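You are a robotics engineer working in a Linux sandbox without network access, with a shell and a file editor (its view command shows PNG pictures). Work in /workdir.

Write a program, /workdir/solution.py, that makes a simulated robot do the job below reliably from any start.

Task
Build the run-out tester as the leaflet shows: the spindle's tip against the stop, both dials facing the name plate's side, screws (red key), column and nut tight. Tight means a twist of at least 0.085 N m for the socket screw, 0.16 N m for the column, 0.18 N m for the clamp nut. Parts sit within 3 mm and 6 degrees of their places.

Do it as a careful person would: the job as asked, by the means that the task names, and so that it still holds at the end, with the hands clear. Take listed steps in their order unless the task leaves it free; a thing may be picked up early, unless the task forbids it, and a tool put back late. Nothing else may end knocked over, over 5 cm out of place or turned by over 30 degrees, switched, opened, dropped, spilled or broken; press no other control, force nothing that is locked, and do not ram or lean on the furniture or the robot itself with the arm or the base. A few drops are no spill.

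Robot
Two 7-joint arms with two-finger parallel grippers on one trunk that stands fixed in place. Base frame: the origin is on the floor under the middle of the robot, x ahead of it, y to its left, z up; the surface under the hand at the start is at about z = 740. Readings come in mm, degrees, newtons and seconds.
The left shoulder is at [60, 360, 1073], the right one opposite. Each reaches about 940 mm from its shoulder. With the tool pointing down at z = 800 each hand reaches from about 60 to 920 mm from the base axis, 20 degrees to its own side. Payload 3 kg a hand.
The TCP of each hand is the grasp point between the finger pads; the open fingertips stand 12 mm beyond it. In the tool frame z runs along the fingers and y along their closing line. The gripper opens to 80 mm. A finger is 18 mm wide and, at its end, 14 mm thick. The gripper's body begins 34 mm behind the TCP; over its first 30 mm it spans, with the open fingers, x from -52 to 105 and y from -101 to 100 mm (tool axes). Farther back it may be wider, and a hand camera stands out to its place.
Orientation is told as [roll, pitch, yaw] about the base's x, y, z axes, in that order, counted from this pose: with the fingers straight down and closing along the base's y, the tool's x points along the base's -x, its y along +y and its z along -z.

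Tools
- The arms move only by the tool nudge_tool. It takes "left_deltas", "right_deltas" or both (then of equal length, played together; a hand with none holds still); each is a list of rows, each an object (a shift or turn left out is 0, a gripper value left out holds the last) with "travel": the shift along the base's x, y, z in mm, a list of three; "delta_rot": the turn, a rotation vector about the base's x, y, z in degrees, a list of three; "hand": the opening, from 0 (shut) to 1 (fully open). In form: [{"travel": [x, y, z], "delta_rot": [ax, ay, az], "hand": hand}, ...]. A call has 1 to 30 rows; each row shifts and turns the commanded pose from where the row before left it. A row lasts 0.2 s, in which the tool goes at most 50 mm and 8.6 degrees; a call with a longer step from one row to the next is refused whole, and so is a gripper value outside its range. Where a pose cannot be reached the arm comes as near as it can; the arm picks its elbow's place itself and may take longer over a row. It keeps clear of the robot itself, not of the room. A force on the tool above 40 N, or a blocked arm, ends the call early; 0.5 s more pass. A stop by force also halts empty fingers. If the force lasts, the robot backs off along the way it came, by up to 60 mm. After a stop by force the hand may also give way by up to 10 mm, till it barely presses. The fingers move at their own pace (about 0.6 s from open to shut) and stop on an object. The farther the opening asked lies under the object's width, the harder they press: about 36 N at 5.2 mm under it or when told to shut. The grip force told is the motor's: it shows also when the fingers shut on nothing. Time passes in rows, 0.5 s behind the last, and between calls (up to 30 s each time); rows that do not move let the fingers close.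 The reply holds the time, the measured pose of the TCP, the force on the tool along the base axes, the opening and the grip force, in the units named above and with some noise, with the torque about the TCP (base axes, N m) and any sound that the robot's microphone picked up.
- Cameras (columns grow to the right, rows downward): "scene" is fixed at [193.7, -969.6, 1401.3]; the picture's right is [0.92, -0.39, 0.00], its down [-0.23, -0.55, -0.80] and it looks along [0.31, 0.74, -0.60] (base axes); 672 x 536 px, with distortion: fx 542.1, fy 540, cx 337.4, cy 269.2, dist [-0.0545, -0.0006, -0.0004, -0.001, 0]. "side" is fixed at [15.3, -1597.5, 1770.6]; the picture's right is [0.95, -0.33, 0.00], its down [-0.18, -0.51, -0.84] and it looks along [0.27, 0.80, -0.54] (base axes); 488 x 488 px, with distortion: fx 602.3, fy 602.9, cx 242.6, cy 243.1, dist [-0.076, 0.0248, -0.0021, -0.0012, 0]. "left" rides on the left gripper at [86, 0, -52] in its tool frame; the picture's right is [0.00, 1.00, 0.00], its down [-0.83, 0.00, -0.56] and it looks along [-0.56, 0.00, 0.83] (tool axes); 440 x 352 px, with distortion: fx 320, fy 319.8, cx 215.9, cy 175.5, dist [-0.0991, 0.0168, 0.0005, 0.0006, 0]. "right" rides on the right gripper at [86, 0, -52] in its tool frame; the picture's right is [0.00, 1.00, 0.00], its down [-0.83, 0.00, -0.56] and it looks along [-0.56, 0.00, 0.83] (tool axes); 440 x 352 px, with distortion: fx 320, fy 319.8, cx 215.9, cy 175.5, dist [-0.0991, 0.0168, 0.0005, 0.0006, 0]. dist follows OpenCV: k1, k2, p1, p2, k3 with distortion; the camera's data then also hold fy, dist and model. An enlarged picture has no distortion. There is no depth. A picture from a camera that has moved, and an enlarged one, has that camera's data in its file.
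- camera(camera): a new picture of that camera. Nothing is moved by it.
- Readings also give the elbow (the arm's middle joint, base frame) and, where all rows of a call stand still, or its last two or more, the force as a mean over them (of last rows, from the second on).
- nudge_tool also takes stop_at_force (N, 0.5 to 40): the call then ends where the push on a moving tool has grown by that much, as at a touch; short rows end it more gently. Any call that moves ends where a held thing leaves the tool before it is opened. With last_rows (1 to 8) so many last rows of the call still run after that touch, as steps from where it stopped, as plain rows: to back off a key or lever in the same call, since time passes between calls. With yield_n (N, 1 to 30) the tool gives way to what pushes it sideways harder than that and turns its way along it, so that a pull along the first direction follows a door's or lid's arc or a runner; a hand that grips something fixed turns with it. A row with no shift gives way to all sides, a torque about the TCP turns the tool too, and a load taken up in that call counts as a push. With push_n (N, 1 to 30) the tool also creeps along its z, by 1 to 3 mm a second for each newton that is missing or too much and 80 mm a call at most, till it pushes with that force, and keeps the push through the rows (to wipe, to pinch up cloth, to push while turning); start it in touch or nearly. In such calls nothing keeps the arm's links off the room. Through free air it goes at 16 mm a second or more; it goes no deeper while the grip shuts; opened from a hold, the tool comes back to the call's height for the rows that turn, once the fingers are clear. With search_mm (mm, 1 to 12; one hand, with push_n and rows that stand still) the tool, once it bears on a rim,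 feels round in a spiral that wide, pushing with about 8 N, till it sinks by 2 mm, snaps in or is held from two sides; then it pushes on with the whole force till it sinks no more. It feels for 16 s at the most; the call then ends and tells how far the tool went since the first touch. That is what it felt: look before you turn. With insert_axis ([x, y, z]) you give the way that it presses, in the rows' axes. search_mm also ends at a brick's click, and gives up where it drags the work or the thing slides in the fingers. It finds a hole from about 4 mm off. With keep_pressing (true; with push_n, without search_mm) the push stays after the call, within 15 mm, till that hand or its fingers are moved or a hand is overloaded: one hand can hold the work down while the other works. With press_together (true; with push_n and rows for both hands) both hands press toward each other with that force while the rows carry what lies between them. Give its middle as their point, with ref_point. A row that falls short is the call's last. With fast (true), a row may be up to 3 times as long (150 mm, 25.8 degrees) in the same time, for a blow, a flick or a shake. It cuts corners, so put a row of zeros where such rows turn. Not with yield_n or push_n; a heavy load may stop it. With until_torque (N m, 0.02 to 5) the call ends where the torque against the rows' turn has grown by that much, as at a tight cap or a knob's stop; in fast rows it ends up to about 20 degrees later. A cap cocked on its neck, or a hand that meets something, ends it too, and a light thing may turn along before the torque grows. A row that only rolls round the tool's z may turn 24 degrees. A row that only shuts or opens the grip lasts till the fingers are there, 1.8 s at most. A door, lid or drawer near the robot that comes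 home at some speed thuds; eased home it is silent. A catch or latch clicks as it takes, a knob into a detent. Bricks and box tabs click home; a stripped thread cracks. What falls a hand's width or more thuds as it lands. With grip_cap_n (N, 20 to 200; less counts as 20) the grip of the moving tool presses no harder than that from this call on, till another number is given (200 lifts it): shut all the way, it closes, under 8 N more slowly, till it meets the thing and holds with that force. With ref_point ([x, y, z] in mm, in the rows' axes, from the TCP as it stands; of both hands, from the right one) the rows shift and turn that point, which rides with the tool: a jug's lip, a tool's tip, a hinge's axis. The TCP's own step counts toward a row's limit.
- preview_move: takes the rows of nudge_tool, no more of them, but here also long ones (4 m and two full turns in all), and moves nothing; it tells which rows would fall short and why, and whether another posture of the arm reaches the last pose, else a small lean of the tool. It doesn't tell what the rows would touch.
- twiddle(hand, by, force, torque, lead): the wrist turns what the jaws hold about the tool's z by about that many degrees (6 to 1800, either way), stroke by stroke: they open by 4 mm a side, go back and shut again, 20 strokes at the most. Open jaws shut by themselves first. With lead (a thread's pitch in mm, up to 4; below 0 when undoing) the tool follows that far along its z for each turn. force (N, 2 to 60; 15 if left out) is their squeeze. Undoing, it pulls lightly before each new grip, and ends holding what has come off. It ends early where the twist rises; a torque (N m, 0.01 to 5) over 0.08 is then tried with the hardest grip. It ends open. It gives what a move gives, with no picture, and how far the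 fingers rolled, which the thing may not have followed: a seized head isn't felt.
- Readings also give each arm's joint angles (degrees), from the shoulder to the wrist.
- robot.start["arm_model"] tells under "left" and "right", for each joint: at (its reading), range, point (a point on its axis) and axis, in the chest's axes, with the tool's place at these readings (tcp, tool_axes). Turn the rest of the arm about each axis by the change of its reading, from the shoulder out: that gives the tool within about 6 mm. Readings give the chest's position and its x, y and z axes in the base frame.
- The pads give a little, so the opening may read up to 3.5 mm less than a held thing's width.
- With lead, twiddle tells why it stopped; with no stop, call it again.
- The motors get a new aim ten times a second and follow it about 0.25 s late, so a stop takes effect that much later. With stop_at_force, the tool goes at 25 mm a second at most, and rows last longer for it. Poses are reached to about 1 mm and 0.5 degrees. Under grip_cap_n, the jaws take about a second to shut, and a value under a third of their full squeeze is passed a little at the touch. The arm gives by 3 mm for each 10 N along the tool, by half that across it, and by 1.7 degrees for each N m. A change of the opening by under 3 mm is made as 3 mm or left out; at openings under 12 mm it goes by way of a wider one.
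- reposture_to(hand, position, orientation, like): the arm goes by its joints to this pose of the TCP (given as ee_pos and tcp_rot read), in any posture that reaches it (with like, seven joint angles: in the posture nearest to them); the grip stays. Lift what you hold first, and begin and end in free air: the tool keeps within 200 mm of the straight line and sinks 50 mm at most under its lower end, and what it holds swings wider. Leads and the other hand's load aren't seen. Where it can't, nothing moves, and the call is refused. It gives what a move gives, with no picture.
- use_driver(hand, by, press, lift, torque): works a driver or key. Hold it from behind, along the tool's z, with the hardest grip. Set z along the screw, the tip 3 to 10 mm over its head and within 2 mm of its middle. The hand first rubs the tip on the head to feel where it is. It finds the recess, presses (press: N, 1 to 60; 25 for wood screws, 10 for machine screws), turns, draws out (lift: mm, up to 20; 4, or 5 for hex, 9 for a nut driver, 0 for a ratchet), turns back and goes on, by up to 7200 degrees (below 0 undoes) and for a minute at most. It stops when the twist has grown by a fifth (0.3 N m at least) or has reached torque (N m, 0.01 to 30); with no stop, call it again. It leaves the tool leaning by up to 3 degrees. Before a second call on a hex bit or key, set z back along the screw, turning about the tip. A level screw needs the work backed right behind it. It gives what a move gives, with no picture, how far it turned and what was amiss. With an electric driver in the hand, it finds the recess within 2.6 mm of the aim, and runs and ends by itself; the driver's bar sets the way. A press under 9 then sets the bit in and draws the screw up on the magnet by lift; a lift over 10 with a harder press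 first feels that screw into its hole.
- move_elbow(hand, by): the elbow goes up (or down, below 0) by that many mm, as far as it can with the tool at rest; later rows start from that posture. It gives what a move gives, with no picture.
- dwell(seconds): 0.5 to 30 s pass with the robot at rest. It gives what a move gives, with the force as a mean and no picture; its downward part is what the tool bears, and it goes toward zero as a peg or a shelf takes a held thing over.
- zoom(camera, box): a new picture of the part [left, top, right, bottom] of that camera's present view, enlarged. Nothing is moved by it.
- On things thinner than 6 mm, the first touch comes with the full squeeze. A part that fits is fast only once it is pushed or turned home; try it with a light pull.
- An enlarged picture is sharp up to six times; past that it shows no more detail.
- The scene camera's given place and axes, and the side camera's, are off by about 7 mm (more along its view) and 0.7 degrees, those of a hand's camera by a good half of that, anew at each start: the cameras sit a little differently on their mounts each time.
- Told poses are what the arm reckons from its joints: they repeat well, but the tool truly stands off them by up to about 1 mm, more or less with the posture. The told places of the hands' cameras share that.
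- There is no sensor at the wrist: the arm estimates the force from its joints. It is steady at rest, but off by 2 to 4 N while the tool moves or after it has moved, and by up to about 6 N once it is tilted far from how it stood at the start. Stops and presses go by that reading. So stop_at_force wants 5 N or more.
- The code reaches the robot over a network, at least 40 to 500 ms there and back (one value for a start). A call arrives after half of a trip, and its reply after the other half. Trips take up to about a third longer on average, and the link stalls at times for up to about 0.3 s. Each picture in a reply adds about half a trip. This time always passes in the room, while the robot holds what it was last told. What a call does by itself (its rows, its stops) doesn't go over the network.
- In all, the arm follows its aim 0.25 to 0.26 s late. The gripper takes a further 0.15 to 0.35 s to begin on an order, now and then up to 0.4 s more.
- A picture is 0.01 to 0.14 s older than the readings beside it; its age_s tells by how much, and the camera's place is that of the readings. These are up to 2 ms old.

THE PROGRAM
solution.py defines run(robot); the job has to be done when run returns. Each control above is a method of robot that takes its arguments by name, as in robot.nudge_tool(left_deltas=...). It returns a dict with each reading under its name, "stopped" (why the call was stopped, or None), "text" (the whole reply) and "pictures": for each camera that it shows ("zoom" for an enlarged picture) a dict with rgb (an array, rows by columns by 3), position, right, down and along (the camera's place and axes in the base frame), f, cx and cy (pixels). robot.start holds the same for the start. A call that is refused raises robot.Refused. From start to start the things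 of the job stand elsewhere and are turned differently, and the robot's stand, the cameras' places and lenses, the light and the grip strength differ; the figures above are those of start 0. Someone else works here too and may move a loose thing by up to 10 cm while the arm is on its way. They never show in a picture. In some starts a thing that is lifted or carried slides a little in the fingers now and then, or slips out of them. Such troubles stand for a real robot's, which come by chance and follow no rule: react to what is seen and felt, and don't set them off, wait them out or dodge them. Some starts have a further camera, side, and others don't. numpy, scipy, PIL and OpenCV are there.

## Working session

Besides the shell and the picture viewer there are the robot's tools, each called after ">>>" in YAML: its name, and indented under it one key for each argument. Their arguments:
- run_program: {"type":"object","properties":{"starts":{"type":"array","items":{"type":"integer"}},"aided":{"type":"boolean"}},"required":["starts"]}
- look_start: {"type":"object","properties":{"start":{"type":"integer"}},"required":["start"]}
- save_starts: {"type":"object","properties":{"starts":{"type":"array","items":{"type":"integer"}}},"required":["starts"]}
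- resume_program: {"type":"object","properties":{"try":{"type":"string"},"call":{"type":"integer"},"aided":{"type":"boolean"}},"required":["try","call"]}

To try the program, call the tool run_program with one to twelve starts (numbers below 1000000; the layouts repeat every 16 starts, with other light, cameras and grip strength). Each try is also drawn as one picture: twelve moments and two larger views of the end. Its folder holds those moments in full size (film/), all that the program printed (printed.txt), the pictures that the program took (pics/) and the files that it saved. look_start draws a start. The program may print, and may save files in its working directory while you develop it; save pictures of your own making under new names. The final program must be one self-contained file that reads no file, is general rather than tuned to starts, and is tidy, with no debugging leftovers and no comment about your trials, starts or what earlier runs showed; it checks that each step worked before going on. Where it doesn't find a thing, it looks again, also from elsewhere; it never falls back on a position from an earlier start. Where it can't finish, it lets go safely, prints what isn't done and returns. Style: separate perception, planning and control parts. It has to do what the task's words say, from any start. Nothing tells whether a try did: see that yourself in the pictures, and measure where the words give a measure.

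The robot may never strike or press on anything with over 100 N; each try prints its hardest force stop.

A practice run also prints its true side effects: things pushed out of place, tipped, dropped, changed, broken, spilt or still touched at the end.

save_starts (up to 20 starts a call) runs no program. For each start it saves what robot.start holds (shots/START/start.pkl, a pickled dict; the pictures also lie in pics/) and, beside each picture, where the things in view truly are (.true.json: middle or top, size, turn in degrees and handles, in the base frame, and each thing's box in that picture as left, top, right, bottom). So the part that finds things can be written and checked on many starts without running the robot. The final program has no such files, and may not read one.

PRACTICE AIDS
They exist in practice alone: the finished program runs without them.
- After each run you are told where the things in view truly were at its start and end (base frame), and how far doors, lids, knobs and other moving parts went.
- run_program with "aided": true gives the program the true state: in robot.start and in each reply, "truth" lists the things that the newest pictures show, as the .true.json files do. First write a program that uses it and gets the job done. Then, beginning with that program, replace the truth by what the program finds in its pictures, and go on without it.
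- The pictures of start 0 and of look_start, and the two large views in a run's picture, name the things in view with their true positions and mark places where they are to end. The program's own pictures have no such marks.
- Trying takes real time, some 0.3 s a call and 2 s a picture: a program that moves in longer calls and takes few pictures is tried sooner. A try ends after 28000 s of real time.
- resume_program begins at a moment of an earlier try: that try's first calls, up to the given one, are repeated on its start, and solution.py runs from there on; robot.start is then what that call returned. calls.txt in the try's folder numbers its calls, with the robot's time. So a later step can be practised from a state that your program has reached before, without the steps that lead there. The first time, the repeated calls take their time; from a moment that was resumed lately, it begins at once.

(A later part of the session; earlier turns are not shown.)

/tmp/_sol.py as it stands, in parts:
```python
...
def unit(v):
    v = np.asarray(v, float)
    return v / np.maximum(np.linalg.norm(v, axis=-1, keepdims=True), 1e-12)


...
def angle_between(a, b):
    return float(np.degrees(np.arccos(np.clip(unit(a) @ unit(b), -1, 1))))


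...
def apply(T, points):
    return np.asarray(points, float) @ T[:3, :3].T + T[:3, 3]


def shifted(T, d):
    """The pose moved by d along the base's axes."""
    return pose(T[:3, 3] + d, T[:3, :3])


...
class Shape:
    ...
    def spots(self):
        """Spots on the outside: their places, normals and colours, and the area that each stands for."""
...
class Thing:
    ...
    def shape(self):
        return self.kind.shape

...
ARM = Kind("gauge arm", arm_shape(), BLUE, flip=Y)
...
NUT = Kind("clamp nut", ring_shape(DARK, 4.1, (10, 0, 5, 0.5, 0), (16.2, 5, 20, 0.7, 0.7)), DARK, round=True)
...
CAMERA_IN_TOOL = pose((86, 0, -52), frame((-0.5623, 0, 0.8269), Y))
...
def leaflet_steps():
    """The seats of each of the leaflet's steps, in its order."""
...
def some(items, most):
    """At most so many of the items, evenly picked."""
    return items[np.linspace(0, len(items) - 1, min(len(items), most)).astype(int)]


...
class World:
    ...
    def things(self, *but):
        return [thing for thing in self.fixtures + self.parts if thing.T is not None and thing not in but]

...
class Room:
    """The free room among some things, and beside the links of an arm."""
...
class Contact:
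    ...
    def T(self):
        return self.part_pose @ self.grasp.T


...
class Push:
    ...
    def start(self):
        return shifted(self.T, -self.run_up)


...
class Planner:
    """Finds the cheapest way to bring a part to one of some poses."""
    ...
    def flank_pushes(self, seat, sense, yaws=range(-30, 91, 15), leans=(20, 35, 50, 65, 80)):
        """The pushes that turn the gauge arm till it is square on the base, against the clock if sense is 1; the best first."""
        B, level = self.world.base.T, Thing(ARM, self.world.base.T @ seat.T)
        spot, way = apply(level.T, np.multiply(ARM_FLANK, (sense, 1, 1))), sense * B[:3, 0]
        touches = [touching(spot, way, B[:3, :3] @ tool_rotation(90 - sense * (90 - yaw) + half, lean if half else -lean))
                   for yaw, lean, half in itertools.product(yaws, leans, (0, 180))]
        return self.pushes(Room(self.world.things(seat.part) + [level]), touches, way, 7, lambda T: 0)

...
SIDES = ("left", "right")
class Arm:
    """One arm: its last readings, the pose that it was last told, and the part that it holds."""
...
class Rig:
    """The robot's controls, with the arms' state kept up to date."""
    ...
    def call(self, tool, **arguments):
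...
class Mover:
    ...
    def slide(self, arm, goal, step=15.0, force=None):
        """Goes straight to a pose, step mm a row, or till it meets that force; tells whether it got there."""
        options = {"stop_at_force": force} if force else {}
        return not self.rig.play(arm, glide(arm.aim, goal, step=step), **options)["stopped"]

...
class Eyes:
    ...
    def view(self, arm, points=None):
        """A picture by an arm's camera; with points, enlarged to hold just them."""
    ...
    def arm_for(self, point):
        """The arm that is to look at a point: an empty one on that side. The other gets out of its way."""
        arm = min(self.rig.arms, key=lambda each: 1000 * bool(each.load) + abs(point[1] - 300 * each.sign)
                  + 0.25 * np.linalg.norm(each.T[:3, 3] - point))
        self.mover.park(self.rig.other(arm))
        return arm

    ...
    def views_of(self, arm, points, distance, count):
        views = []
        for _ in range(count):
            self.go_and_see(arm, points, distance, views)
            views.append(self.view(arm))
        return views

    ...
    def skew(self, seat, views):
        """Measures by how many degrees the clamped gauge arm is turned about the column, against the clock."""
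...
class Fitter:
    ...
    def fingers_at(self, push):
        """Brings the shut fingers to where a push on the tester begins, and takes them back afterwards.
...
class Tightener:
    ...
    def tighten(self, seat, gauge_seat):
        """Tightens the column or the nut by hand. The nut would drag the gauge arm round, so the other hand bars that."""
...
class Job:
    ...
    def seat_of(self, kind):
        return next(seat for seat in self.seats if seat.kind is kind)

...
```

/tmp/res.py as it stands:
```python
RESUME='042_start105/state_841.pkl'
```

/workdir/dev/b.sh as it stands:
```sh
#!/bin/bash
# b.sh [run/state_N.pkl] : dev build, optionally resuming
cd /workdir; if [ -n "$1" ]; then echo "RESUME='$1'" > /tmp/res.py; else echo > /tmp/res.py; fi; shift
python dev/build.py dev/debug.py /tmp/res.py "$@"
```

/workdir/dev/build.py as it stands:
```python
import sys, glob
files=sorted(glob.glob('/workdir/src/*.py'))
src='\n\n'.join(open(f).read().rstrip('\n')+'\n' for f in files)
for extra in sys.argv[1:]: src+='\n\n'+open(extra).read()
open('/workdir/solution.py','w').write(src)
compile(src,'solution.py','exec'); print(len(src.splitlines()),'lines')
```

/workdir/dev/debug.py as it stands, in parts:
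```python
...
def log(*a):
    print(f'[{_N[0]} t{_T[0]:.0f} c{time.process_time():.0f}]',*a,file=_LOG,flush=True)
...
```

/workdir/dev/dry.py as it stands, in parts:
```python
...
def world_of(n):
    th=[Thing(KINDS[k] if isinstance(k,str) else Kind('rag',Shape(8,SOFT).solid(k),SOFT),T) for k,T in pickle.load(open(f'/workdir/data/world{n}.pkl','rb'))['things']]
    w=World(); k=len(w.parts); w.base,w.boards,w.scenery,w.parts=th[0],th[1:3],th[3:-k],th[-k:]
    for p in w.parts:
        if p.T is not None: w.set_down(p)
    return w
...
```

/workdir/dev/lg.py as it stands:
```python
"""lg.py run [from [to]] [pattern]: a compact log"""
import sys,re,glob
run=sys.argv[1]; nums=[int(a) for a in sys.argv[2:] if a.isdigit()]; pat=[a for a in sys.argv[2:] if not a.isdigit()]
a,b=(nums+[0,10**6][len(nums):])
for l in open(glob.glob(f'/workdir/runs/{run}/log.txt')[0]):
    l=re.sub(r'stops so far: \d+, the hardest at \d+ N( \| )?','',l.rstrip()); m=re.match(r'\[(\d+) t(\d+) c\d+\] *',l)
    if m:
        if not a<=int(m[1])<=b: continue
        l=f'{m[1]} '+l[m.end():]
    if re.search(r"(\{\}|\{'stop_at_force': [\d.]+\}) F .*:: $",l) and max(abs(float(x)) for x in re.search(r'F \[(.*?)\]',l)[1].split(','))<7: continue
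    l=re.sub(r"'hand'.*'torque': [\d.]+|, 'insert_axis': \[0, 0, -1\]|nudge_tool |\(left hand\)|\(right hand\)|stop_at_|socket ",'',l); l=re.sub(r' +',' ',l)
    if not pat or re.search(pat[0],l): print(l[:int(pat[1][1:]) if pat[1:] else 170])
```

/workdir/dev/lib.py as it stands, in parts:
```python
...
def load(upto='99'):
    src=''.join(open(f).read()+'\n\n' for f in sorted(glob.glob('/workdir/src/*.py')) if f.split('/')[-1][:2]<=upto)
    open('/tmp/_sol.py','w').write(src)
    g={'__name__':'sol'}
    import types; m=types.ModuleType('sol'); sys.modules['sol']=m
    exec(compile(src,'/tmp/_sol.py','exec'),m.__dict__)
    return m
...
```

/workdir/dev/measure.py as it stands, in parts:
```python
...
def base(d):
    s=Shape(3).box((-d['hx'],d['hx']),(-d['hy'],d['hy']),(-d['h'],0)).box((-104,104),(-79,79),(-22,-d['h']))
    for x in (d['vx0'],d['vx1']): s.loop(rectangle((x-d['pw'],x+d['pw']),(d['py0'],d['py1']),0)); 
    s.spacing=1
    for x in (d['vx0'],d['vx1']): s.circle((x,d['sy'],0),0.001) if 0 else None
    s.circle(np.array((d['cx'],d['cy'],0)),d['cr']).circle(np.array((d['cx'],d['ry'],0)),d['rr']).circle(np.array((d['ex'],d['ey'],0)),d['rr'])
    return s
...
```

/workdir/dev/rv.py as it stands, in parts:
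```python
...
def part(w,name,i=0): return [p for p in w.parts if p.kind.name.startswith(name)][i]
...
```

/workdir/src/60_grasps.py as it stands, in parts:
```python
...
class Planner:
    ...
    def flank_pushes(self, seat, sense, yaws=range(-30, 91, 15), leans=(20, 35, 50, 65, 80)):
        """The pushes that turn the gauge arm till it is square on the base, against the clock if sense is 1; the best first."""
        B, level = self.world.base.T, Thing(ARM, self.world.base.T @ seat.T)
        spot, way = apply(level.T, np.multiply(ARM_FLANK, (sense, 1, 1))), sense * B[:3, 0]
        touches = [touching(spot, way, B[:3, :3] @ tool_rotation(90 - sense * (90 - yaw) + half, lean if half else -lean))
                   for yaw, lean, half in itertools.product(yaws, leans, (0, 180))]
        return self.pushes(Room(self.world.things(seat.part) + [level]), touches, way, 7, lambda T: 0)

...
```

View /tmp/m.png

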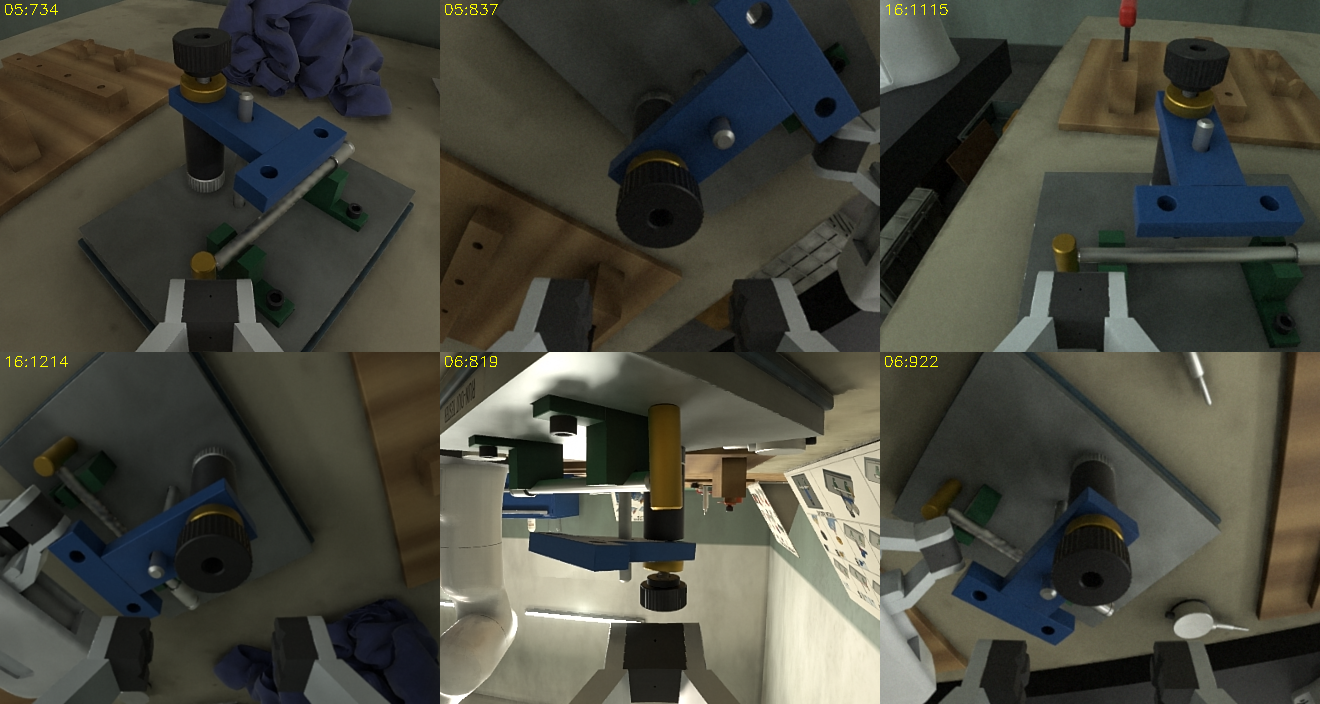

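```bash
cd /workdir && python - <<'E'
import json,glob
f=sorted(glob.glob('shots/*/pics/*scene*.true.json'))[0]
d=json.load(open(f))
for t in (d if isinstance(d,list) else d.get('things',d)):
    print(str(t)[:260])
E
grep -l truth runs/*/solution.py | head -3; ls runs | tr '\n' ' ' | cut -c1-1500
```

```text
{'name': 'tester base', 'centre': [395.0, -119.0, 751.0], 'size': [208.0, 158.0, 22.0], 'yaw': 90.0, 'tilt': 0, 'foot_top_z': [740.0, 762.0], 'box': [210, 236, 316, 320]}
{'name': 'vee block', 'centre': [475.0, 267.0, 767.0], 'size': [14.0, 53.0, 34.0], 'yaw': -101.0, 'tilt': 0, 'foot_top_z': [750.0, 784.0], 'box': [243, 170, 257, 185]}
{'name': 'vee block', 'centre': [272.0, 173.0, 767.0], 'size': [14.0, 53.0, 34.0], 'yaw': 28.0, 'tilt': 0, 'foot_top_z': [750.0, 784.0], 'box': [161, 200, 182, 222]}
{'name': 'end stop', 'centre': [441.0, 128.0, 782.0], 'size': [12.0, 12.0, 52.0], 'yaw': -95.0, 'tilt': 0, 'foot_top_z': [756.0, 808.0], 'box': [243, 189, 249, 206]}
{'name': 'guide rod', 'centre': [436.0, 68.0, 800.0], 'size': [8.0, 8.0, 100.0], 'yaw': -95.0, 'tilt': 0, 'foot_top_z': [750.0, 850.0], 'box': [247, 185, 254, 217]}
{'name': 'test spindle', 'centre': [528.0, 146.0, 770.0], 'size': [12.0, 12.0, 140.0], 'yaw': 172.0, 'tilt': 90, 'foot_top_z': [764.0, 776.0], 'box': [273, 180, 289, 210]}
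{'name': 'height sleeve', 'centre': [442.0, -300.0, 775.0], 'size': [28.0, 28.0, 50.0], 'yaw': 127.0, 'tilt': 0, 'foot_top_z': [750.0, 800.0], 'box': [306, 298, 322, 329]}
{'name': 'gauge arm', 'centre': [325.0, -364.0, 766.0], 'size': [72.0, 96.0, 12.0], 'yaw': -179.0, 'tilt': 0, 'foot_top_z': [760.0, 772.0], 'box': [231, 333, 281, 387]}
{'name': 'thrust washer', 'centre': [258.0, -363.0, 752.0], 'size': [28.0, 28.0, 8.0], 'yaw': 160.0, 'tilt': 42, 'foot_top_z': [738.0, 767.0], 'box': [213, 369, 229, 387]}
{'name': 'dial indicator', 'centre': [480.0, -353.0, 759.0], 'size': [42.0, 18.0, 96.0], 'yaw': 11.0, 'tilt': 90, 'foot_top_z': [750.0, 768.0], 'box': [328, 315, 363, 350]}
{'name': 'dial indicator', 'centre': [413.0, -548.0, 759.0], 'size': [42.0, 18.0, 96.0], 'yaw': -137.0, 'tilt': 90, 'foot_top_z': [750.0, 768.0], 'box': [328, 413, 392, 445]}
{'name': 'socket screw', 'centre': [375.0, 236.0, 754.0], 'size': [10.0, 10.0, 22.0], 'yaw': 131.0, 'tilt': 81, 'foot_top_z': [746.0, 762.0], 'box': [206, 191, 215, 198]}
{'name': 'socket screw', 'centre': [382.0, 200.0, 754.0], 'size': [10.0, 10.0, 22.0], 'yaw': 50.0, 'tilt': 81, 'foot_top_z': [746.0, 762.0], 'box': [211, 199, 221, 203]}
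{'name': 'column', 'centre': [363.0, -467.0, 762.0], 'size': [28.0, 28.0, 106.0], 'yaw': 143.0, 'tilt': 95, 'foot_top_z': [737.0, 786.0], 'box': [296, 371, 321, 433]}
{'name': 'clamp nut', 'centre': [296.0, -497.0, 760.0], 'size': [32.0, 32.0, 20.0], 'yaw': 92.0, 'tilt': 0, 'foot_top_z': [750.0, 770.0], 'box': [257, 419, 281, 443]}
{'name': 'run-out tester leaflet', 'centre': [775.0, -421.0, 873.0], 'size': [420.0, 193.0, 265.0], 'yaw': -81.0, 'tilt': 0, 'foot_top_z': [740.0, 1005.0], 'box': [398, 138, 681, 422]}
runs/007_start16/solution.py
runs/007_start17/solution.py
runs/007_start18/solution.py
002_start0 003_start0 004_start0 005_start1 006_start1 006_start2 006_start4 007_start16 007_start17 007_start18 007_start19 007_start20 007_start21 007_start22 007_start23 008_start24 008_start25 008_start26 008_start27 008_start28 008_start29 008_start30 008_start31 009_start32 009_start34 009_start38 009_start39 010_start32 010_start34 010_start39 010_start45 011_start39 012_start7 013_start7 014_start7 015_start7 016_start0 017_start0 018_start6 019_start12 019_start6 020_start12 021_start12 022_start12 023_start12 024_start12 025_start6 026_start0 026_start12 026_start2 026_start4 026_start6 027_start0 028_start0 029_start0 030_start48 030_start49 030_start50 030_start51 030_start52 030_start53 030_start54 031_start55 031_start56 031_start57 031_start58 031_start59 031_start60 031_start61 032_start67 032_start69 032_start70 032_start72 032_start74 032_start75 032_start77 033_start69 034_start69 035_start69 036_start69 037_start74 037_start75 038_start83 038_start84 038_start85 038_start86 038_start90 038_start91 038_start93 039_start16 039_start17 039_start18 039_start19 039_start20 039_start21 039_start23 040_start16 040_start18 040_start20 040_start22 040_start24 040_start25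 040_start26 040_start27 040_start28 040_start29 040_start30 040_start31 041_start100 041_start101 041_start102 041_start104 041_start109 041_start111 041_start96 041_start97 041_start98 041_start99 042_start103 042_start105 042_start106 042_start107 042_start108 042_start110 042_start112 042_start1
```

```bash
cd /workdir && cat > dev/x_skew.py <<'E'
_TR={}
_c2=Rig.call
def _c3(self,tool,**k):
    r=_c2(self,tool,**k)
    for t in r.get('truth') or []: _TR[t['name']]=t
    return r
Rig.call=_c3
def tr(job):
    job.rig.call('camera',camera='scene')
    return ' '.join(f"{n.split()[-1][:4]}:{_TR[n]['yaw']:.0f}" for n in ('tester base','column','height sleeve','gauge arm','thrust washer','clamp nut') if n in _TR)+f" {_TR['tester base']['centre'][:2]} {_TR['gauge arm']['centre']}"
def main(job):
    seat=job.seat_of(ARM); eyes,mover=job.eyes,job.mover
    arm=eyes.arm_for(seat.part.centre)
    views=eyes.views_of(arm,apply(seat.part.T,some(ARM.shape.spots[0],30)),240,1)
    a=eyes.skew(seat,views); log('skew',a,seat.part.score,tr(job))
    for sense in (-int(np.sign(a)),int(np.sign(a))):
        pushes=job.handler.planner.flank_pushes(seat,sense); log('pushes',len(pushes),[(round(p.cost,1),p.arm.side[0],round(angle_between(p.T[:3,2],-Z))) for p in pushes[:6]])
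        with job.fitter.fingers_at(pushes[0]) as push:
            arm,way=push.arm,unit(push.run_up)
            for d in (-4,-2,-1,0,1,2,3,4,5,6):
                mover.slide(arm,shifted(push.T,d*way),0.5,18.0)
                r=job.rig.call('dwell',seconds=0.5); B=job.world.base.T
                s=eyes.skew(seat,[eyes.view(arm)])
                log('d',d,'at',round((arm.T-push.T)[:3,3]@way,1),'F',round(arm.force@way,1),'skew',round(s,2),round(seat.part.score,2),'base moved',(job.world.base.T-B)[:2,3].round(1),tr(job))
                if s*sense>2.6: break
    _st=Tightener.stroke
    def st(self,*a):
        r=_st(self,*a); log('   truth',tr(job)); return r
    Tightener.stroke=st
    job.tightener.tighten(job.seat_of(NUT),seat)
    arm=eyes.arm_for(seat.part.centre)
    log('skew',eyes.skew(seat,eyes.views_of(arm,apply(seat.part.T,some(ARM.shape.spots[0],30)),240,1)),tr(job))
E
dev/b.sh 042_start105/state_841.pkl dev/x_skew.py; python - <<'E'
import sys; sys.path.insert(0,'/workdir/dev'); from rv import *
import pickle
class A: pass
for r,n in (('105',841),('116',1218),('106',926),('108',977)):
    d=pickle.load(open(f'/workdir/runs/042_start{r}/state_{n}.pkl','rb')); st=pickle.load(open(f'/workdir/runs/042_start{r}/start.pkl','rb'))
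    w=world_of(d); arms=[Arm(s,st) for s in SIDES]; pl=Planner(w,arms)
    seat=[s for ss in leaflet_steps() for s in ss if s.kind is ARM][0]; seat.part=part(w,'gauge')
    for sense in (1,-1):
        t=time.time(); P=pl.flank_pushes(seat,sense); print(r,sense,len(P),[(round(p.cost,1),p.arm.side[0],round(angle_between(p.T[:3,2],-Z))) for p in P[:5]],round(time.time()-t,1))
E
```

```text
3779 lines
105 1 88 [(np.float64(0.0), 'r', 20), (np.float64(0.0), 'r', 20), (np.float64(0.0), 'l', 20), (np.float64(0.0), 'l', 20), (np.float64(0.0), 'r', 20)] 1.7
105 -1 85 [(np.float64(0.0), 'l', 20), (np.float64(0.0), 'l', 20), (np.float64(0.0), 'l', 20), (np.float64(0.0), 'l', 35), (np.float64(0.0), 'l', 35)] 1.5
116 1 78 [(np.float64(0.0), 'r', 20), (np.float64(0.0), 'r', 20), (np.float64(0.0), 'l', 20), (np.float64(0.0), 'l', 35), (np.float64(0.0), 'l', 50)] 1.8
116 -1 115 [(np.float64(0.0), 'l', 20), (np.float64(0.0), 'r', 20), (np.float64(0.0), 'l', 35), (np.float64(0.0), 'l', 50), (np.float64(0.0), 'r', 35)] 1.7
106 1 95 [(np.float64(0.0), 'r', 20), (np.float64(0.0), 'r', 20), (np.float64(0.0), 'r', 20), (np.float64(0.0), 'r', 35), (np.float64(0.0), 'r', 35)] 1.4
106 -1 54 [(np.float64(0.0), 'l', 20), (np.float64(0.0), 'l', 20), (np.float64(0.0), 'l', 20), (np.float64(0.0), 'l', 20), (np.float64(0.1), 'l', 20)] 1.5
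108 1 69 [(np.float64(0.0), 'r', 20), (np.float64(0.0), 'r', 20), (np.float64(0.0), 'l', 20), (np.float64(0.1), 'l', 35), (np.float64(0.1), 'l', 20)] 1.6
108 -1 110 [(np.float64(0.0), 'l', 20), (np.float64(0.0), 'l', 35), (np.float64(0.0), 'l', 35), (np.float64(0.0), 'l', 20), (np.float64(0.0), 'l', 20)] 1.6
```

```bash
cd /workdir && python - <<'E'
import sys; sys.path.insert(0,'/workdir/dev'); from edit import sub
sub('src/60_grasps.py',
('''        return self.pushes(Room(self.world.things(seat.part) + [level]), touches, way, 7, lambda T: 0)''',
'''        view_cost = lambda T: angle_between((T @ CAMERA_IN_TOOL)[:3, 2], -Z) / 60
        return self.pushes(Room(self.world.things(seat.part) + [level]), touches, way, 7, view_cost)'''))
E
dev/b.sh 042_start105/state_841.pkl dev/x_skew.py
```

```text
3780 lines
```

>>> resume_program:
  try: "042_start105"
  call: 841
  aided: true

```text
start 105: the program ran to its end; ended at 1471 s after 147 calls; force stops 0; side effects: none; picture: runs/043_start105/film.png
truly, at the start (base frame, mm): tester base middle [510.0, 56.0, 751.0], turned -12.0 degrees; vee block middle [491.0, 501.0, 767.0], turned -177.0 degrees; vee block middle [421.0, 398.0, 767.0], turned 89.0 degrees; end stop middle [566.0, 343.0, 782.0], turned -89.0 degrees; guide rod middle [567.0, 283.0, 800.0], turned -89.0 degrees; test spindle middle [650.0, 370.0, 770.0], turned 44.0 degrees; height sleeve middle [380.0, -379.0, 775.0], turned 48.0 degrees; gauge arm middle [402.0, -196.0, 766.0], turned 179.0 degrees; thrust washer middle [414.0, -281.0, 754.0], turned 109.0 degrees; dial indicator middle [649.0, -205.0, 759.0], turned 16.0 degrees; dial indicator middle [525.0, -130.0, 759.0], turned -80.0 degrees; socket screw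 middle [502.0, 413.0, 754.0], turned -88.0 degrees; socket screw middle [500.0, 376.0, 754.0], turned 178.0 degrees; column middle [471.0, -305.0, 761.0], turned 103.0 degrees; clamp nut middle [356.0, -319.0, 760.0], turned 91.0 degrees; red tee key middle [452.0, 280.0, 806.0], turned -89.0 degrees
truly, at the end (base frame, mm): tester base middle [508.0, 57.0, 751.0], turned -12.0 degrees; vee block middle [539.0, 17.0, 774.0], turned -11.0 degrees; vee block middle [453.0, 34.0, 774.0], turned -11.0 degrees; end stop middle [433.0, 51.0, 774.0], turned 79.0 degrees; guide rod middle [506.0, 72.0, 798.0], turned -22.0 degrees; test spindle middle [507.0, 35.0, 790.0], turned 79.0 degrees; height sleeve middle [512.0, 106.0, 799.0], turned 81.0 degrees; gauge arm middle [507.0, 74.0, 830.0], turned -10.0 degrees; thrust washer middle [512.0, 106.0, 840.0], turned 96.0 degrees; dial indicator middle [649.0, -205.0, 759.0], turned 16.0 degrees; dial indicator middle [525.0, -130.0, 759.0], turned -80.0 degrees; socket screw middle [535.0, 0.0, 762.0], turned -165.0 degrees; socket screw middle [449.0, 17.0, 762.0], turned -167.0 degrees; column middle [512.0, 106.0, 803.0], turned -141.0 degrees; clamp nut middle [512.0, 106.0, 854.0], turned 109.0 degrees; red tee key middle [451.0, 282.0, 806.0], turned -90.0 degrees
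```

```bash
cd /workdir && python dev/lg.py 043_start105 0 100000 . x200 | grep -v "refit" | cut -c1-200 | head -70
```

```text
846 skew 2.2720054485359307 0.657605354844069 base:-12 colu:-140 slee:81 arm:-9 wash:97 nut:112 [508.0, 57.0] [507.0, 74.0, 830.0]
846 pushes 84 [(np.float64(0.0), 'l', 35), (np.float64(0.0), 'l', 35), (np.float64(0.0), 'l', 35), (np.float64(0.0), 'r', 35), (np.float64(0.0), 'l', 35), (np.float64(0.0), 'r', 35)]
854 dwell r 0 {'seconds': 0.5} F [-0.1, -0.9, 0.2] Tz 0.01 w 40.5 z 1263.1 yaw 53 ::
856 d -4 at -4.4 F -0.8 skew 2.25 0.71 base moved [-0.1 0.5] base:-12 colu:-140 slee:81 arm:-9 wash:97 nut:112 [508.0, 57.0] [507.0, 74.0, 830.0]
858 dwell r 0 {'seconds': 0.5} F [-0.2, -0.7, 0.2] Tz 0.0 w 40.5 z 1263.1 yaw 53 ::
860 d -2 at -3.2 F -2.8 skew 2.19 0.73 base moved [0.1 0. ] base:-12 colu:-140 slee:81 arm:-9 wash:97 nut:112 [508.0, 57.0] [507.0, 74.0, 830.0]
862 dwell r 0 {'seconds': 0.5} F [-0.2, -0.8, 0.2] Tz 0.01 w 40.5 z 1263.1 yaw 53 ::
864 d -1 at -2.9 F -3.5 skew 2.14 0.74 base moved [-0. -0.] base:-12 colu:-140 slee:81 arm:-9 wash:97 nut:112 [508.0, 57.0] [507.0, 74.0, 830.0]
866 dwell r 0 {'seconds': 0.5} F [-0.2, -0.9, 0.2] Tz 0.0 w 40.5 z 1263.1 yaw 53 ::
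868 d 0 at -1.2 F -5.1 skew 1.39 0.75 base moved [-0.3 -0. ] base:-12 colu:-141 slee:80 arm:-10 wash:96 nut:111 [508.0, 57.0] [507.0, 74.0, 830.0]
870 dwell r 0 {'seconds': 0.5} F [-0.3, -0.8, 0.2] Tz 0.0 w 40.5 z 1263.0 yaw 53 ::
872 d 1 at -0.8 F -6.0 skew 1.12 0.75 base moved [-0.1 0. ] base:-12 colu:-141 slee:80 arm:-10 wash:96 nut:111 [508.0, 57.0] [507.0, 74.0, 830.0]
873 l 2 {'force': 18.0} F [6.6, -3.3, -2.0] Tz 0.19 w 0.0 z 830.1 yaw -41 ::
874 dwell r 0 {'seconds': 0.5} F [-0.2, -0.8, 0.1] Tz -0.01 w 40.5 z 1263.0 yaw 53 ::
876 d 2 at 0.1 F -7.1 skew 0.27 0.75 base moved [ 0.2 -0.1] base:-12 colu:-142 slee:79 arm:-11 wash:95 nut:110 [508.0, 57.0] [506.0, 74.0, 830.0]
877 l 3 {'force': 18.0} F [7.4, -4.2, -3.0] Tz 0.33 w 0.0 z 830.1 yaw -41 ::
878 dwell r 0 {'seconds': 0.5} F [-0.2, -0.9, 0.2] Tz 0.01 w 40.5 z 1263.0 yaw 53 ::
880 d 3 at 1.5 F -8.1 skew -0.76 0.73 base moved [ 0.1 -0.1] base:-12 colu:-143 slee:79 arm:-12 wash:94 nut:109 [508.0, 57.0] [506.0, 74.0, 830.0]
881 l 2 {'force': 18.0} F [8.6, -5.1, -3.1] Tz 0.28 w 0.0 z 830.0 yaw -41 ::
882 dwell r 0 {'seconds': 0.5} F [-0.1, -0.8, 0.2] Tz 0.01 w 40.5 z 1263.0 yaw 53 ::
884 d 4 at 2.0 F -8.6 skew -0.84 0.72 base moved [-0.2 0.2] base:-12 colu:-143 slee:78 arm:-12 wash:94 nut:109 [508.0, 57.0] [506.0, 74.0, 830.0]
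885 l 3 {'force': 18.0} F [9.0, -5.0, -3.5] Tz 0.3 w 0.0 z 830.1 yaw -41 ::
886 dwell r 0 {'seconds': 0.5} F [-0.3, -0.8, 0.2] Tz 0.02 w 40.5 z 1263.0 yaw 53 ::
888 d 5 at 2.3 F -9.7 skew -0.95 0.71 base moved [ 0.3 -0. ] base:-12 colu:-143 slee:78 arm:-12 wash:94 nut:109 [508.0, 57.0] [505.0, 74.0, 830.0]
889 l 2 {'force': 18.0} F [11.4, -6.5, -4.6] Tz 0.24 w 0.0 z 830.1 yaw -41 ::
890 dwell r 0 {'seconds': 0.5} F [-0.4, -0.9, 0.2] Tz 0.01 w 40.5 z 1262.9 yaw 53 ::
892 d 6 at 3.0 F -12.5 skew -1.0 0.71 base moved [-0.3 -0.1] base:-12 colu:-143 slee:78 arm:-12 wash:94 nut:109 [508.0, 57.0] [505.0, 74.0, 830.0]
895 pushes 88 [(np.float64(0.1), 'l', 35), (np.float64(0.1), 'l', 35), (np.float64(0.2), 'r', 35), (np.float64(0.2), 'l', 35), (np.float64(0.2), 'r', 20), (np.float64(0.2), 'l', 20)]
903 dwell r 0 {'seconds': 0.5} F [-1.3, -0.9, 0.9] Tz 0.01 w 40.5 z 1263.1 yaw 53 ::
905 d -4 at -3.7 F -1.1 skew -1.04 0.61 base moved [-0.2 0.5] base:-12 colu:-143 slee:78 arm:-12 wash:94 nut:109 [508.0, 57.0] [505.0, 74.0, 830.0]
907 dwell r 0 {'seconds': 0.5} F [-1.4, -1.1, 1.0] Tz 0.0 w 40.5 z 1263.1 yaw 53 ::
909 d -2 at -1.5 F -1.2 skew -0.98 0.61 base moved [ 0.2 -0. ] base:-12 colu:-143 slee:78 arm:-12 wash:94 nut:109 [508.0, 57.0] [505.0, 74.0, 830.0]
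911 dwell r 0 {'seconds': 0.5} F [-1.3, -1.1, 1.1] Tz 0.0 w 40.5 z 1263.1 yaw 53 ::
913 d -1 at -0.6 F -0.8 skew -0.93 0.62 base moved [-0.1 -0.1] base:-12 colu:-143 slee:78 arm:-12 wash:94 nut:109 [508.0, 57.0] [505.0, 74.0, 830.0]
915 dwell r 0 {'seconds': 0.5} F [-1.4, -1.0, 1.0] Tz 0.0 w 40.5 z 1263.2 yaw 53 ::
917 d 0 at -0.1 F -2.5 skew -0.84 0.61 base moved [-0.3 0.2] base:-12 colu:-143 slee:78 arm:-12 wash:94 nut:109 [508.0, 57.0] [506.0, 74.0, 830.0]
919 dwell r 0 {'seconds': 0.5} F [-1.2, -1.1, 1.1] Tz 0.01 w 40.5 z 1263.2 yaw 53 ::
921 d 1 at 0.1 F -3.8 skew -0.68 0.62 base moved [0. 0.] base:-12 colu:-143 slee:78 arm:-12 wash:94 nut:109 [508.0, 57.0] [506.0, 74.0, 830.0]
923 dwell r 0 {'seconds': 0.5} F [-1.3, -1.1, 1.1] Tz 0.01 w 40.5 z 1263.2 yaw 53 ::
925 d 2 at 1.6 F -5.1 skew 0.08 0.62 base moved [ 0.5 -0.4] base:-12 colu:-142 slee:79 arm:-11 wash:95 nut:110 [508.0, 57.0] [506.0, 74.0, 830.0]
927 dwell r 0 {'seconds': 0.5} F [-1.3, -1.1, 1.0] Tz 0.0 w 40.5 z 1263.2 yaw 53 ::
929 d 3 at 1.7 F -5.6 skew 0.17 0.61 base moved [-0. -0.] base:-12 colu:-142 slee:79 arm:-11 wash:95 nut:110 [508.0, 57.0] [506.0, 74.0, 830.0]
931 dwell r 0 {'seconds': 0.5} F [-1.2, -1.1, 1.0] Tz 0.01 w 40.5 z 1263.2 yaw 53 ::
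933 d 4 at 2.5 F -6.3 skew 0.84 0.62 base moved [-0.2 0.1] base:-12 colu:-141 slee:80 arm:-11 wash:96 nut:111 [508.0, 57.0] [507.0, 74.0, 830.0]
934 l 3 {'force': 18.0} F [-7.3, -0.4, 2.2] Tz -0.17 w 0.0 z 835.6 yaw -101 ::
935 dwell r 0 {'seconds': 0.5} F [-1.2, -1.1, 0.9] Tz 0.02 w 40.5 z 1263.2 yaw 53 ::
937 d 5 at 3.5 F -7.0 skew 1.63 0.63 base moved [ 0.2 -0. ] base:-12 colu:-141 slee:81 arm:-10 wash:96 nut:111 [508.0, 57.0] [507.0, 74.0, 830.0]
938 l 2 {'force': 18.0} F [-7.9, -0.6, 2.1] Tz -0.23 w 0.0 z 835.6 yaw -101 ::
939 dwell r 0 {'seconds': 0.5} F [-1.2, -1.1, 1.0] Tz 0.0 w 40.5 z 1263.2 yaw 53 ::
941 d 6 at 4.4 F -7.5 skew 2.32 0.63 base moved [-0.2 0.2] base:-12 colu:-140 slee:81 arm:-9 wash:97 nut:112 [508.0, 57.0] [507.0, 74.0, 830.0]
952 strokes right 105.0 [445.1, 47.6, 822.2] z[0.83, 0.55, -0.14] yaw34
957 height 0.91 0.66
964 stroke 4 0.29 4 True Tz -0.25 -0.09 F [-1.0, -1.0, 2.0] w 30.6
965 truth base:-12 colu:-142 slee:79 arm:-12 wash:95 nut:110 [508.0, 57.0] [506.0, 74.0, 830.0]
969 stroke 4 0.29 4 True Tz 0.03 0.05 F [0.0, -1.0, 1.0] w 30.6
970 truth base:-12 colu:-140 slee:81 arm:-9 wash:97 nut:110 [508.0, 57.0] [507.0, 74.0, 830.0]
974 stroke 4 0.29 3 True Tz -0.11 0.12 F [-2.0, -1.0, 2.0] w 30.6
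975 truth base:-12 colu:-141 slee:81 arm:-10 wash:96 nut:109 [508.0, 57.0] [507.0, 74.0, 830.0]
980 height 0.61 0.68
988 skew 1.7136938059753473 base:-12 colu:-141 slee:81 arm:-10 wash:96 nut:109 [508.0, 57.0] [507.0, 74.0, 830.0]
988 end MB 119 grip 32.9 base [508.7, 57.6, 761.6] z[0.0, 0.0, 1.0] yaw-12
```

```bash
cd /workdir && for r in 103 107 108 112; do echo "== $r"; python dev/lg.py 042_start$r 0 100000 . x400 | grep -v "refit\|offset" | grep -B3 -A1 "above 40\|force limit\|over 40\|too great\|blocked\|backed off" | cut -c1-210 | head -48; done
```

```text
== 103
== 107
== 108
== 112
```

```bash
cd /workdir && for r in 103 107 108 112; do echo "== $r"; grep "stopped\|stop" runs/042_start$r/log.txt | grep -v "FORCE\|it sank\|end stop\|stop_at_force': [0-9.]*} F [^:]*:: $" | sed 's/ c[0-9]*\]/]/' | cut -c1-330 | head -8; done
```

```text
== 103
[122 t210]     nudge_tool l 25 {} F [-1.0, 1.4, 0.7] Tz 0.18 w 0.0 z 912.1 yaw -9 :: heard: thud | stopped in row 14 (left hand): the held thing left the tool; 
[164 t268]     reposture_to l 0 {} F [1.9, -0.4, 0.2] Tz 0.03 w 0.0 z 916.2 yaw -17 :: heard: thud | stopped (left hand): the held thing left the tool; 
[527 t854]     reposture_to l 0 {} F [-0.7, -1.1, 0.6] Tz -0.03 w 0.0 z 939.7 yaw 37 :: heard: thud | stopped (left hand): the held thing left the tool; 
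[638 t1029]     reposture_to r 0 {} F [1.4, 0.4, 0.3] Tz -0.01 w 0.0 z 941.8 yaw -52 :: stopped (right hand): the held thing left the tool; 
[756 t1203]     nudge_tool l 1 {} F [0.1, -1.3, 0.4] Tz 0.01 w 0.0 z 969.6 yaw 33 :: heard: thud | stopped in row 1 (left hand): the held thing left the tool; 
[823 t1312]     nudge_tool l 2 {} F [-0.2, 0.7, 2.6] Tz 0.08 w 4.6 z 872.5 yaw 39 :: stopped in row 2 (left hand): the force on the tool passed its limit at 103 N (the readings are from after the stop); 
[906 t1441]     nudge_tool l 2 {} F [-0.7, 0.3, 2.7] Tz -0.01 w 17.7 z 812.6 yaw 168 :: stopped in row 2 (left hand): the force on the tool passed its limit at 64 N (the readings are from after the stop); 
== 107
[134 t252]     nudge_tool l 6 {'stop_at_force': 10.0} F [1.0, 0.2, 1.0] Tz -0.1 w 13.0 z 763.3 yaw -6 :: stopped in row 6 (left hand): the force on the tool passed its limit at 40 N (the readings are from after the stop); 
== 108
[56 t114]     nudge_tool l 2 {} F [0.8, 0.8, 0.8] Tz -0.1 w 0.0 z 865.2 yaw -38 :: stopped in row 2 (left hand): the held thing left the tool; 
[81 t148]     nudge_tool l 2 {} F [-1.4, 2.2, 1.8] Tz -0.01 w 13.7 z 797.4 yaw -102 :: stopped in row 2 (left hand): the force on the tool passed its limit at 50 N (the readings are from after the stop); 
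[85 t156]     nudge_tool l 2 {} F [-3.4, 0.2, 0.1] Tz -0.02 w 13.5 z 797.3 yaw -102 :: stopped in row 2 (left hand): the force on the tool passed its limit at 48 N (the readings are from after the stop); 
== 112
[114 t224]     nudge_tool l 6 {'stop_at_force': 10.0} F [-1.4, -0.7, 0.8] Tz 0.04 w 17.8 z 763.5 yaw 170 :: stopped in row 6 (left hand): the force on the tool passed its limit at 40 N (the readings are from after the stop); 
[158 t292]     nudge_tool l 6 {'stop_at_force': 10.0} F [-0.2, 0.2, -0.1] Tz -0.04 w 17.1 z 763.4 yaw 11 :: stopped in row 6 (left hand): the force on the tool passed its limit at 40 N (the readings are from after the stop); 
```

```bash
cd /workdir && f(){ python dev/lg.py $1 $2 $3 . x175 | grep -v "refit\|offset" | cut -c1-175 | head -$4; echo; }; f 042_start103 808 826 14; f 042_start103 896 908 9; f 042_start107 124 150 14; f 042_start108 66 95 22; f 042_start112 104 122 9
```

```text
811 in_hand 0.09 [0.0, -0.0, -0.0] [0. 0. 0.]
811 ! alarm the key is not where it was
811 ! sight the key is not where it was
811 ! finish the key is not where it was
811 pass_on 7.3 l w5 o12 lean79 c0.0 G[0.0, -7.0, 70.0] | r w15 o27 lean15 c0.4 G[1.0, 0.0, 107.0] | HO lean69 [420. 0. 860.]
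815 in_hand 0.21 [0.0, -0.0, -0.0] [0. 0. 0.]
819 in_hand 0.04 [0.0, -0.0, -0.0] [0. 0. 0.]
819 ! alarm the key is not where it was
819 ! sight the key is not where it was
823 l 2 {} F [-0.2, 0.7, 2.6] Tz 0.08 w 4.6 z 872.5 yaw 39 :: stopped in row 2 : the force on the tool passed its limit at 103 N (the readings are from after the stop);
823 ! follow the left arm did not arrive
823 ! travel the left arm did not arrive

897 ! alarm the vee board is not where it was
900 confirm key True 0.73 None [542.5, 375.2, 757.4] z[-0.98, 0.21, 0.05] yaw78
900 confirm key True 0.73 None [542.5, 375.2, 757.4] z[-0.98, 0.21, 0.05] yaw78
900 plan key 7.5 l w5 o17 lean3 c1.0 G[0.0, -8.0, 70.0] | r w15 o27 lean0 c0.0 G[0.0, 0.0, 108.0] | HO lean52 [420. 0. 860.]
905 sight 0.45 [-0.6 0.6 1.4] 2.2
906 l 2 {} F [-0.7, 0.3, 2.7] Tz -0.01 w 17.7 z 812.6 yaw 168 :: stopped in row 2 : the force on the tool passed its limit at 64 N (the readings are from after the stop);
907 l 13 {'force': 10.0} F [-2.4, 0.8, 1.5] Tz 0.01 w 17.7 z 812.1 yaw 168 :: stopped in row 3 : FORCE;
908 ! close_in the key was missed
908 ! finish the key was missed

127 confirm screw True 1.08 None [370.2, 384.5, 754.1] z[0.99, -0.1, 0.13] yaw-121
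127 plan screw 10.6 l w6 o13 lean7 c2.7 G[8.0, 0.0, 3.0] | r w10 o22 lean15 c0.4 G[2.0, 0.0, 27.0] | HO lean52 [ 420. -180. 860.]
132 sight 1.12 [ 0.1 0.6 -0.7] 1.0
134 l 6 {'force': 10.0} F [1.0, 0.2, 1.0] Tz -0.1 w 13.0 z 763.3 yaw -6 :: stopped in row 6 : the force on the tool passed its limit at 40 N (the readings are from after the s
135 gripped w 3.4 missed [-0. -0.2 1.9] F [1.1 0.2 1. ]
137 in_hand 0.04 [0.0, -0.0, -0.0] [0. 0. 0.]
142 in_hand 0.04 [0.0, -0.0, -0.0] [0. 0. 0.]
145 sight 1.12 [-0.4 -0.3 -0.2] 0.7
148 gripped w 8.8 missed [-0.3 -0. 0.3] F [-1.4 -1.7 0.5]

67 sight 1.27 [ 0. 0.1 -0.1] 0.2
70 gripped w 14.1 missed [-0.2 -0.1 0.6] F [-0.8 0.5 0.7]
72 in_hand 0.35 [-0.2, -0.1, 0.2] [-0.2 -0.7 0. ]
75 l 2 {} F [-1.9, 1.7, 6.8] Tz 0.14 w 13.7 z 797.9 yaw -102 ::
78 in_hand 0.37 [-0.8, -0.1, -0.1] [-0.2 0.8 -0.1]
79 l 1 {} F [-0.6, 4.0, 13.2] Tz 0.08 w 13.7 z 798.5 yaw -102 ::
80 l 2 {} F [0.0, 3.1, 24.9] Tz 0.01 w 13.7 z 797.8 yaw -102 ::
81 l 2 {} F [-1.4, 2.2, 1.8] Tz -0.01 w 13.7 z 797.4 yaw -102 :: stopped in row 2 : the force on the tool passed its limit at 50 N (the readings are from after the stop);
82 l 5 {'force': 6.0} F [0.3, 2.6, 1.6] Tz -0.04 w 13.7 z 797.4 yaw -102 :: stopped in row 3 : FORCE;
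83 l 19 {'push_n': 9} F [-4.2, 5.1, 6.2] Tz -0.03 w 13.5 z 797.5 yaw -102 ::
84 l 2 {} F [-7.4, 8.9, 22.3] Tz -0.19 w 13.5 z 797.4 yaw -102 ::
85 l 2 {} F [-3.4, 0.2, 0.1] Tz -0.02 w 13.5 z 797.3 yaw -102 :: stopped in row 2 : the force on the tool passed its limit at 48 N (the readings are from after the stop);
86 l 10 {'force': 8.0} F [-0.8, 1.1, -0.8] Tz -0.04 w 13.5 z 797.3 yaw -102 :: stopped in row 3 : FORCE;
87 l 3 {'push_n': 12, 'search_mm': 4} F [0.5, 0.7, -2.1] Tz -0.12 w 13.5 z 797.8 yaw -102 :: the left tool went since the first touch: [-1.9, 1.9, 0.6] | stopped in row 3 : it
88 ! lower the vee block did not go in
88 ! put the vee block did not go in
94 l 9 {'force': 6.0} F [0.1, 0.6, 1.0] Tz 0.14 w 13.5 z 779.9 yaw -102 :: stopped in row 2 : FORCE;

108 confirm screw True 1.17 None [381.6, 200.1, 754.2] z[-0.98, 0.16, 0.13] yaw-55
108 plan screw 7.6 l w6 o18 lean8 c0.3 G[10.0, 0.0, 3.0] | r w10 o22 lean0 c0.0 G[0.0, 0.0, 27.0] | HO lean52 [480. 90. 860.]
112 sight 0.84 [ 0. -0.7 -0.6] 1.0
114 l 6 {'force': 10.0} F [-1.4, -0.7, 0.8] Tz 0.04 w 17.8 z 763.5 yaw 170 :: stopped in row 6 : the force on the tool passed its limit at 40 N (the readings are from after th
115 gripped w 3.1 missed [-0.1 0.3 0.9] F [-1. -0.7 0.6]
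117 in_hand 0.11 [0.0, 0.0, -0.0] [0. 0. 0.]
122 in_hand 0.11 [0.0, 0.0, -0.0] [0. 0. 0.]
```

```bash
cd /workdir && python dev/lg.py 042_start108 42 66 . x150 | grep -v "refit\|offset" | head -14; python dev/rv.py 042_start108:76:78:raw 042_start108:89:91:raw; for r in "107 column" "112 washer" "113 gauge"; do set -- $r; echo "== $r"; awk -v p="===== put $2" '$0~p{f=1} /===== (put sleeve|put clamp|finish column)/{if(f)exit} f' runs/042_start$1/log.txt | grep "offset\|first touch\|lowered\|did not\|in_hand\|FORCE\|missed\|=====" | sed -e 's/\[\([0-9]*\) t[0-9]* c[0-9]*\]/\1/' -e "s/nudge_tool.*F \[/F [/" -e 's/the .* tool went since the first touch//' | cut -c1-135 | head -34; done
```

```text
46 confirm vee block True 0.96 None [621.0, 354.0, 762.8] z[0.26, 0.02, 0.97] yaw53
46 plan vee block 0.1 l w14 o26 lean15 c0.1 G[0.0, -2.0, 22.0] | l w14 o26 lean0 c0.0 G[0.0, -2.0, 22.0]
50 sight 1.20 [-0.3 0.1 -0.3] 0.5
53 gripped w 14.1 missed [-0.1 -0.2 -0.2] F [ 1.2 1.9 -0.2]
55 in_hand 0.63 [0.4, 0.0, -0.1] [-0. 0.2 0. ]
56 l 2 {} F [0.8, 0.8, 0.8] Tz -0.1 w 0.0 z 865.2 yaw -38 :: stopped in row 2 : the held thing left the tool;
57 dwell r 0 {'seconds': 1.0} F [0.6, 0.0, -1.0] Tz -0.02 w 80.0 z 1263.5 yaw 30 ::
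58 ! follow the vee block has slipped out
58 ! travel the vee block has slipped out
58 ! put the vee block has slipped out
58 ===== put vee block 5min
63 confirm vee block True 1.15 None [541.1, 436.7, 767.0] z[0.0, -0.0, 1.0] yaw-69
63 plan vee block 0.0 l w14 o26 lean0 c0.0 G[0.0, -2.0, 22.0] | l w14 o26 lean0 c0.0 G[0.0, -2.0, 22.0]
== 107 column
506 ===== put column 31min
518     F [-0.1, 0.6, 0.9] Tz 0.21 w 30.0 z 773.1 yaw -44 :: stopped in row 6 (right hand): FORCE; 
519   ! close_in the column was missed
519   ! put the column was missed
519 ===== put column 32min
532   ! close_in the column was missed
532   ! put the column was missed
545 ===== put column 33min
558 gripped w 27.3 missed [ 0.4 -0.   0.6] F [-0.8  1.5  1.9]
560 in_hand 0.47 [0.0, 0.1, -0.2] [-0.1 -0.1  0.1]
565 in_hand 0.49 [-0.0, -0.0, 0.1] [ 0.1 -0.5 -0.1]
571 gripped w 17.8 missed [ 1.  -0.6  0. ] F [ 0.3 -1.9 -0.3]
576 in_hand 0.44 [0.8, -0.1, 0.3] [-0.1 -1.7 -0. ]
582 in_hand 0.47 [0.4, 0.1, 0.1] [0.  0.1 0. ]
585 lowered [-0.5  0.   0.1] [ 0.2 -0.1 -0. ] F [-0.7  1.3  1.5]
== 112 washer
648 ===== put washer 43min
664 gripped w 26.9 missed [0.4 2.  1.5] F [ 0.  -1.1  1.5]
666 in_hand 0.80 [0.6, -0.0, -0.2] [ 0.  1. -0.]
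671 in_hand 0.84 [1.0, 0.2, -0.9] [-0.1 -0.2  0. ]
677 gripped w 26.9 missed [ 0.5 -0.3 -0.6] F [ 0.2 -3.5  1.9]
682 in_hand 0.67 [-0.8, -0.1, 0.2] [ 0.  -0.1  0. ]
688 in_hand 0.71 [-0.3, 0.0, 0.3] [0.  0.1 0. ]
688 offset [-0.77  0.56 -0.  ]
691     F [0.2, 0.4, 0.8] Tz 0.25 w 26.9 z 851.3 yaw 0 :: stopped in row 11 (right hand): FORCE; 
692     F [0.2, 1.7, 1.6] Tz 0.11 w 26.9 z 850.9 yaw 0 :: : [1.1, -0.8, -0.2] | stopped in row 3 (right hand): it sank and bears again,
693   ! lower the washer did not go in
693   ! put the washer did not go in
693 ===== put washer 45min
697 in_hand 0.71 [-0.1, 0.1, -0.1] [ 0. -0.  0.]
697 offset [-0.37  0.56 -0.  ]
700     F [0.9, 0.3, 2.0] Tz 0.19 w 26.9 z 851.1 yaw 0 :: stopped in row 11 (right hand): FORCE; 
701     F [-0.3, -0.2, 0.7] Tz 0.11 w 26.9 z 851.0 yaw 0 :: : [1.1, -0.5, -0.1] | stopped in row 3 (right hand): it sank and bears agai
702   ! lower the washer did not go in
702   ! put the washer did not go in
708     F [0.9, -1.5, 1.1] Tz 0.05 w 26.9 z 752.7 yaw 44 :: stopped in row 13 (right hand): FORCE; 
723 ===== put washer 47min
735 gripped w 26.2 missed [-0.3  0.5  0.6] F [ 0.1 -2.8  2.7]
737 in_hand 0.67 [-0.7, 0.0, -0.6] [-0.  -1.5 -0. ]
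742 in_hand 0.71 [-0.2, -0.2, 0.1] [-0. -0.  0.]
742 offset [-0.78  0.42  0.  ]
745 lowered [1.  0.1 0.6] [-0.  -0.2 -0.1] F [1.8 1.3 4. ]
== 113 gauge
743 ===== put gauge arm 46min
762 gripped w 19.8 missed [ 0.1 -0.3  0.4] F [-1.2  0.1  1.2]
764 in_hand 0.76 [-0.3, -0.1, 0.2] [-0.1 -0.   0.2]
769 in_hand 0.68 [-0.2, 0.1, 0.2] [-0.1 -0.2  0. ]
769 offset [ 0.25 -0.02  0.  ]
772     F [-0.6, -0.1, -1.5] Tz 0.01 w 19.8 z 846.7 yaw 168 :: stopped in row 15 (right hand): FORCE; 
773     F [0.2, 2.0, 0.4] Tz 0.05 w 19.8 z 828.7 yaw 166 :: : [-0.6, -0.6, -16.0] | stopped in row 3 (right hand): it sank and bears ag
774   ! lower the gauge arm did not go in
774   ! put the gauge arm did not go in
774 ===== put gauge arm 48min
787 in_hand 0.67 [0.0, 0.2, -0.8] [ 0.8  2.8 -0.2]
787 offset [ 0.97 -0.44 -0.  ]
790     F [-2.3, 1.7, 1.1] Tz 0.29 w 19.8 z 844.5 yaw 168 :: stopped in row 18 (right hand): FORCE; 
791     F [-1.8, 0.9, 1.7] Tz 0.04 w 19.8 z 828.3 yaw 165 :: : [-2.3, 0.9, -15.8] | stopped in row 3 (right hand): it sank and bears ag
792   ! lower the gauge arm did not go in
792   ! put the gauge arm did not go in
797     F [-2.3, -0.5, 2.5] Tz -0.13 w 19.8 z 754.2 yaw 76 :: stopped in row 8 (right hand): FORCE; 
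816 ===== put gauge arm 50min
836 gripped w 31.7 missed [ 0.1 -0.5  0.4] F [-1.7 -0.2  2.5]
838 in_hand 0.74 [0.2, -0.1, -0.6] [ 0.1 -0.5 -0.3]
844 in_hand 0.71 [0.2, 0.2, 0.3] [-0.   0.2 -0.1]
844 offset [-0. -0. -0.]
847     F [0.0, 0.2, 2.2] Tz 0.05 w 31.7 z 836.4 yaw 77 :: stopped in row 19 (right hand): FORCE; 
847 lowered [ 0.5 -0.1  0.9] [-0.4  0.2 -0.2] F [0.  0.2 2.2]
851 ===== put washer 51min
863 gripped w 26.7 missed [0.1 0.4 0.3] F [1.4 0.8 2.3]
865 in_hand 0.71 [-0.4, 0.1, -0.2] [-0.  -1.7 -0. ]
870 in_hand 0.61 [-0.2, -0.5, 0.2] [ 0.1 -0.1  0. ]
870 offset [ 0.23 -0.42 -0.  ]
873 lowered [-0.2  0.3  0.1] [ 0.3  0.1 -0. ] F [-0.5 -0.7  6.1]
```

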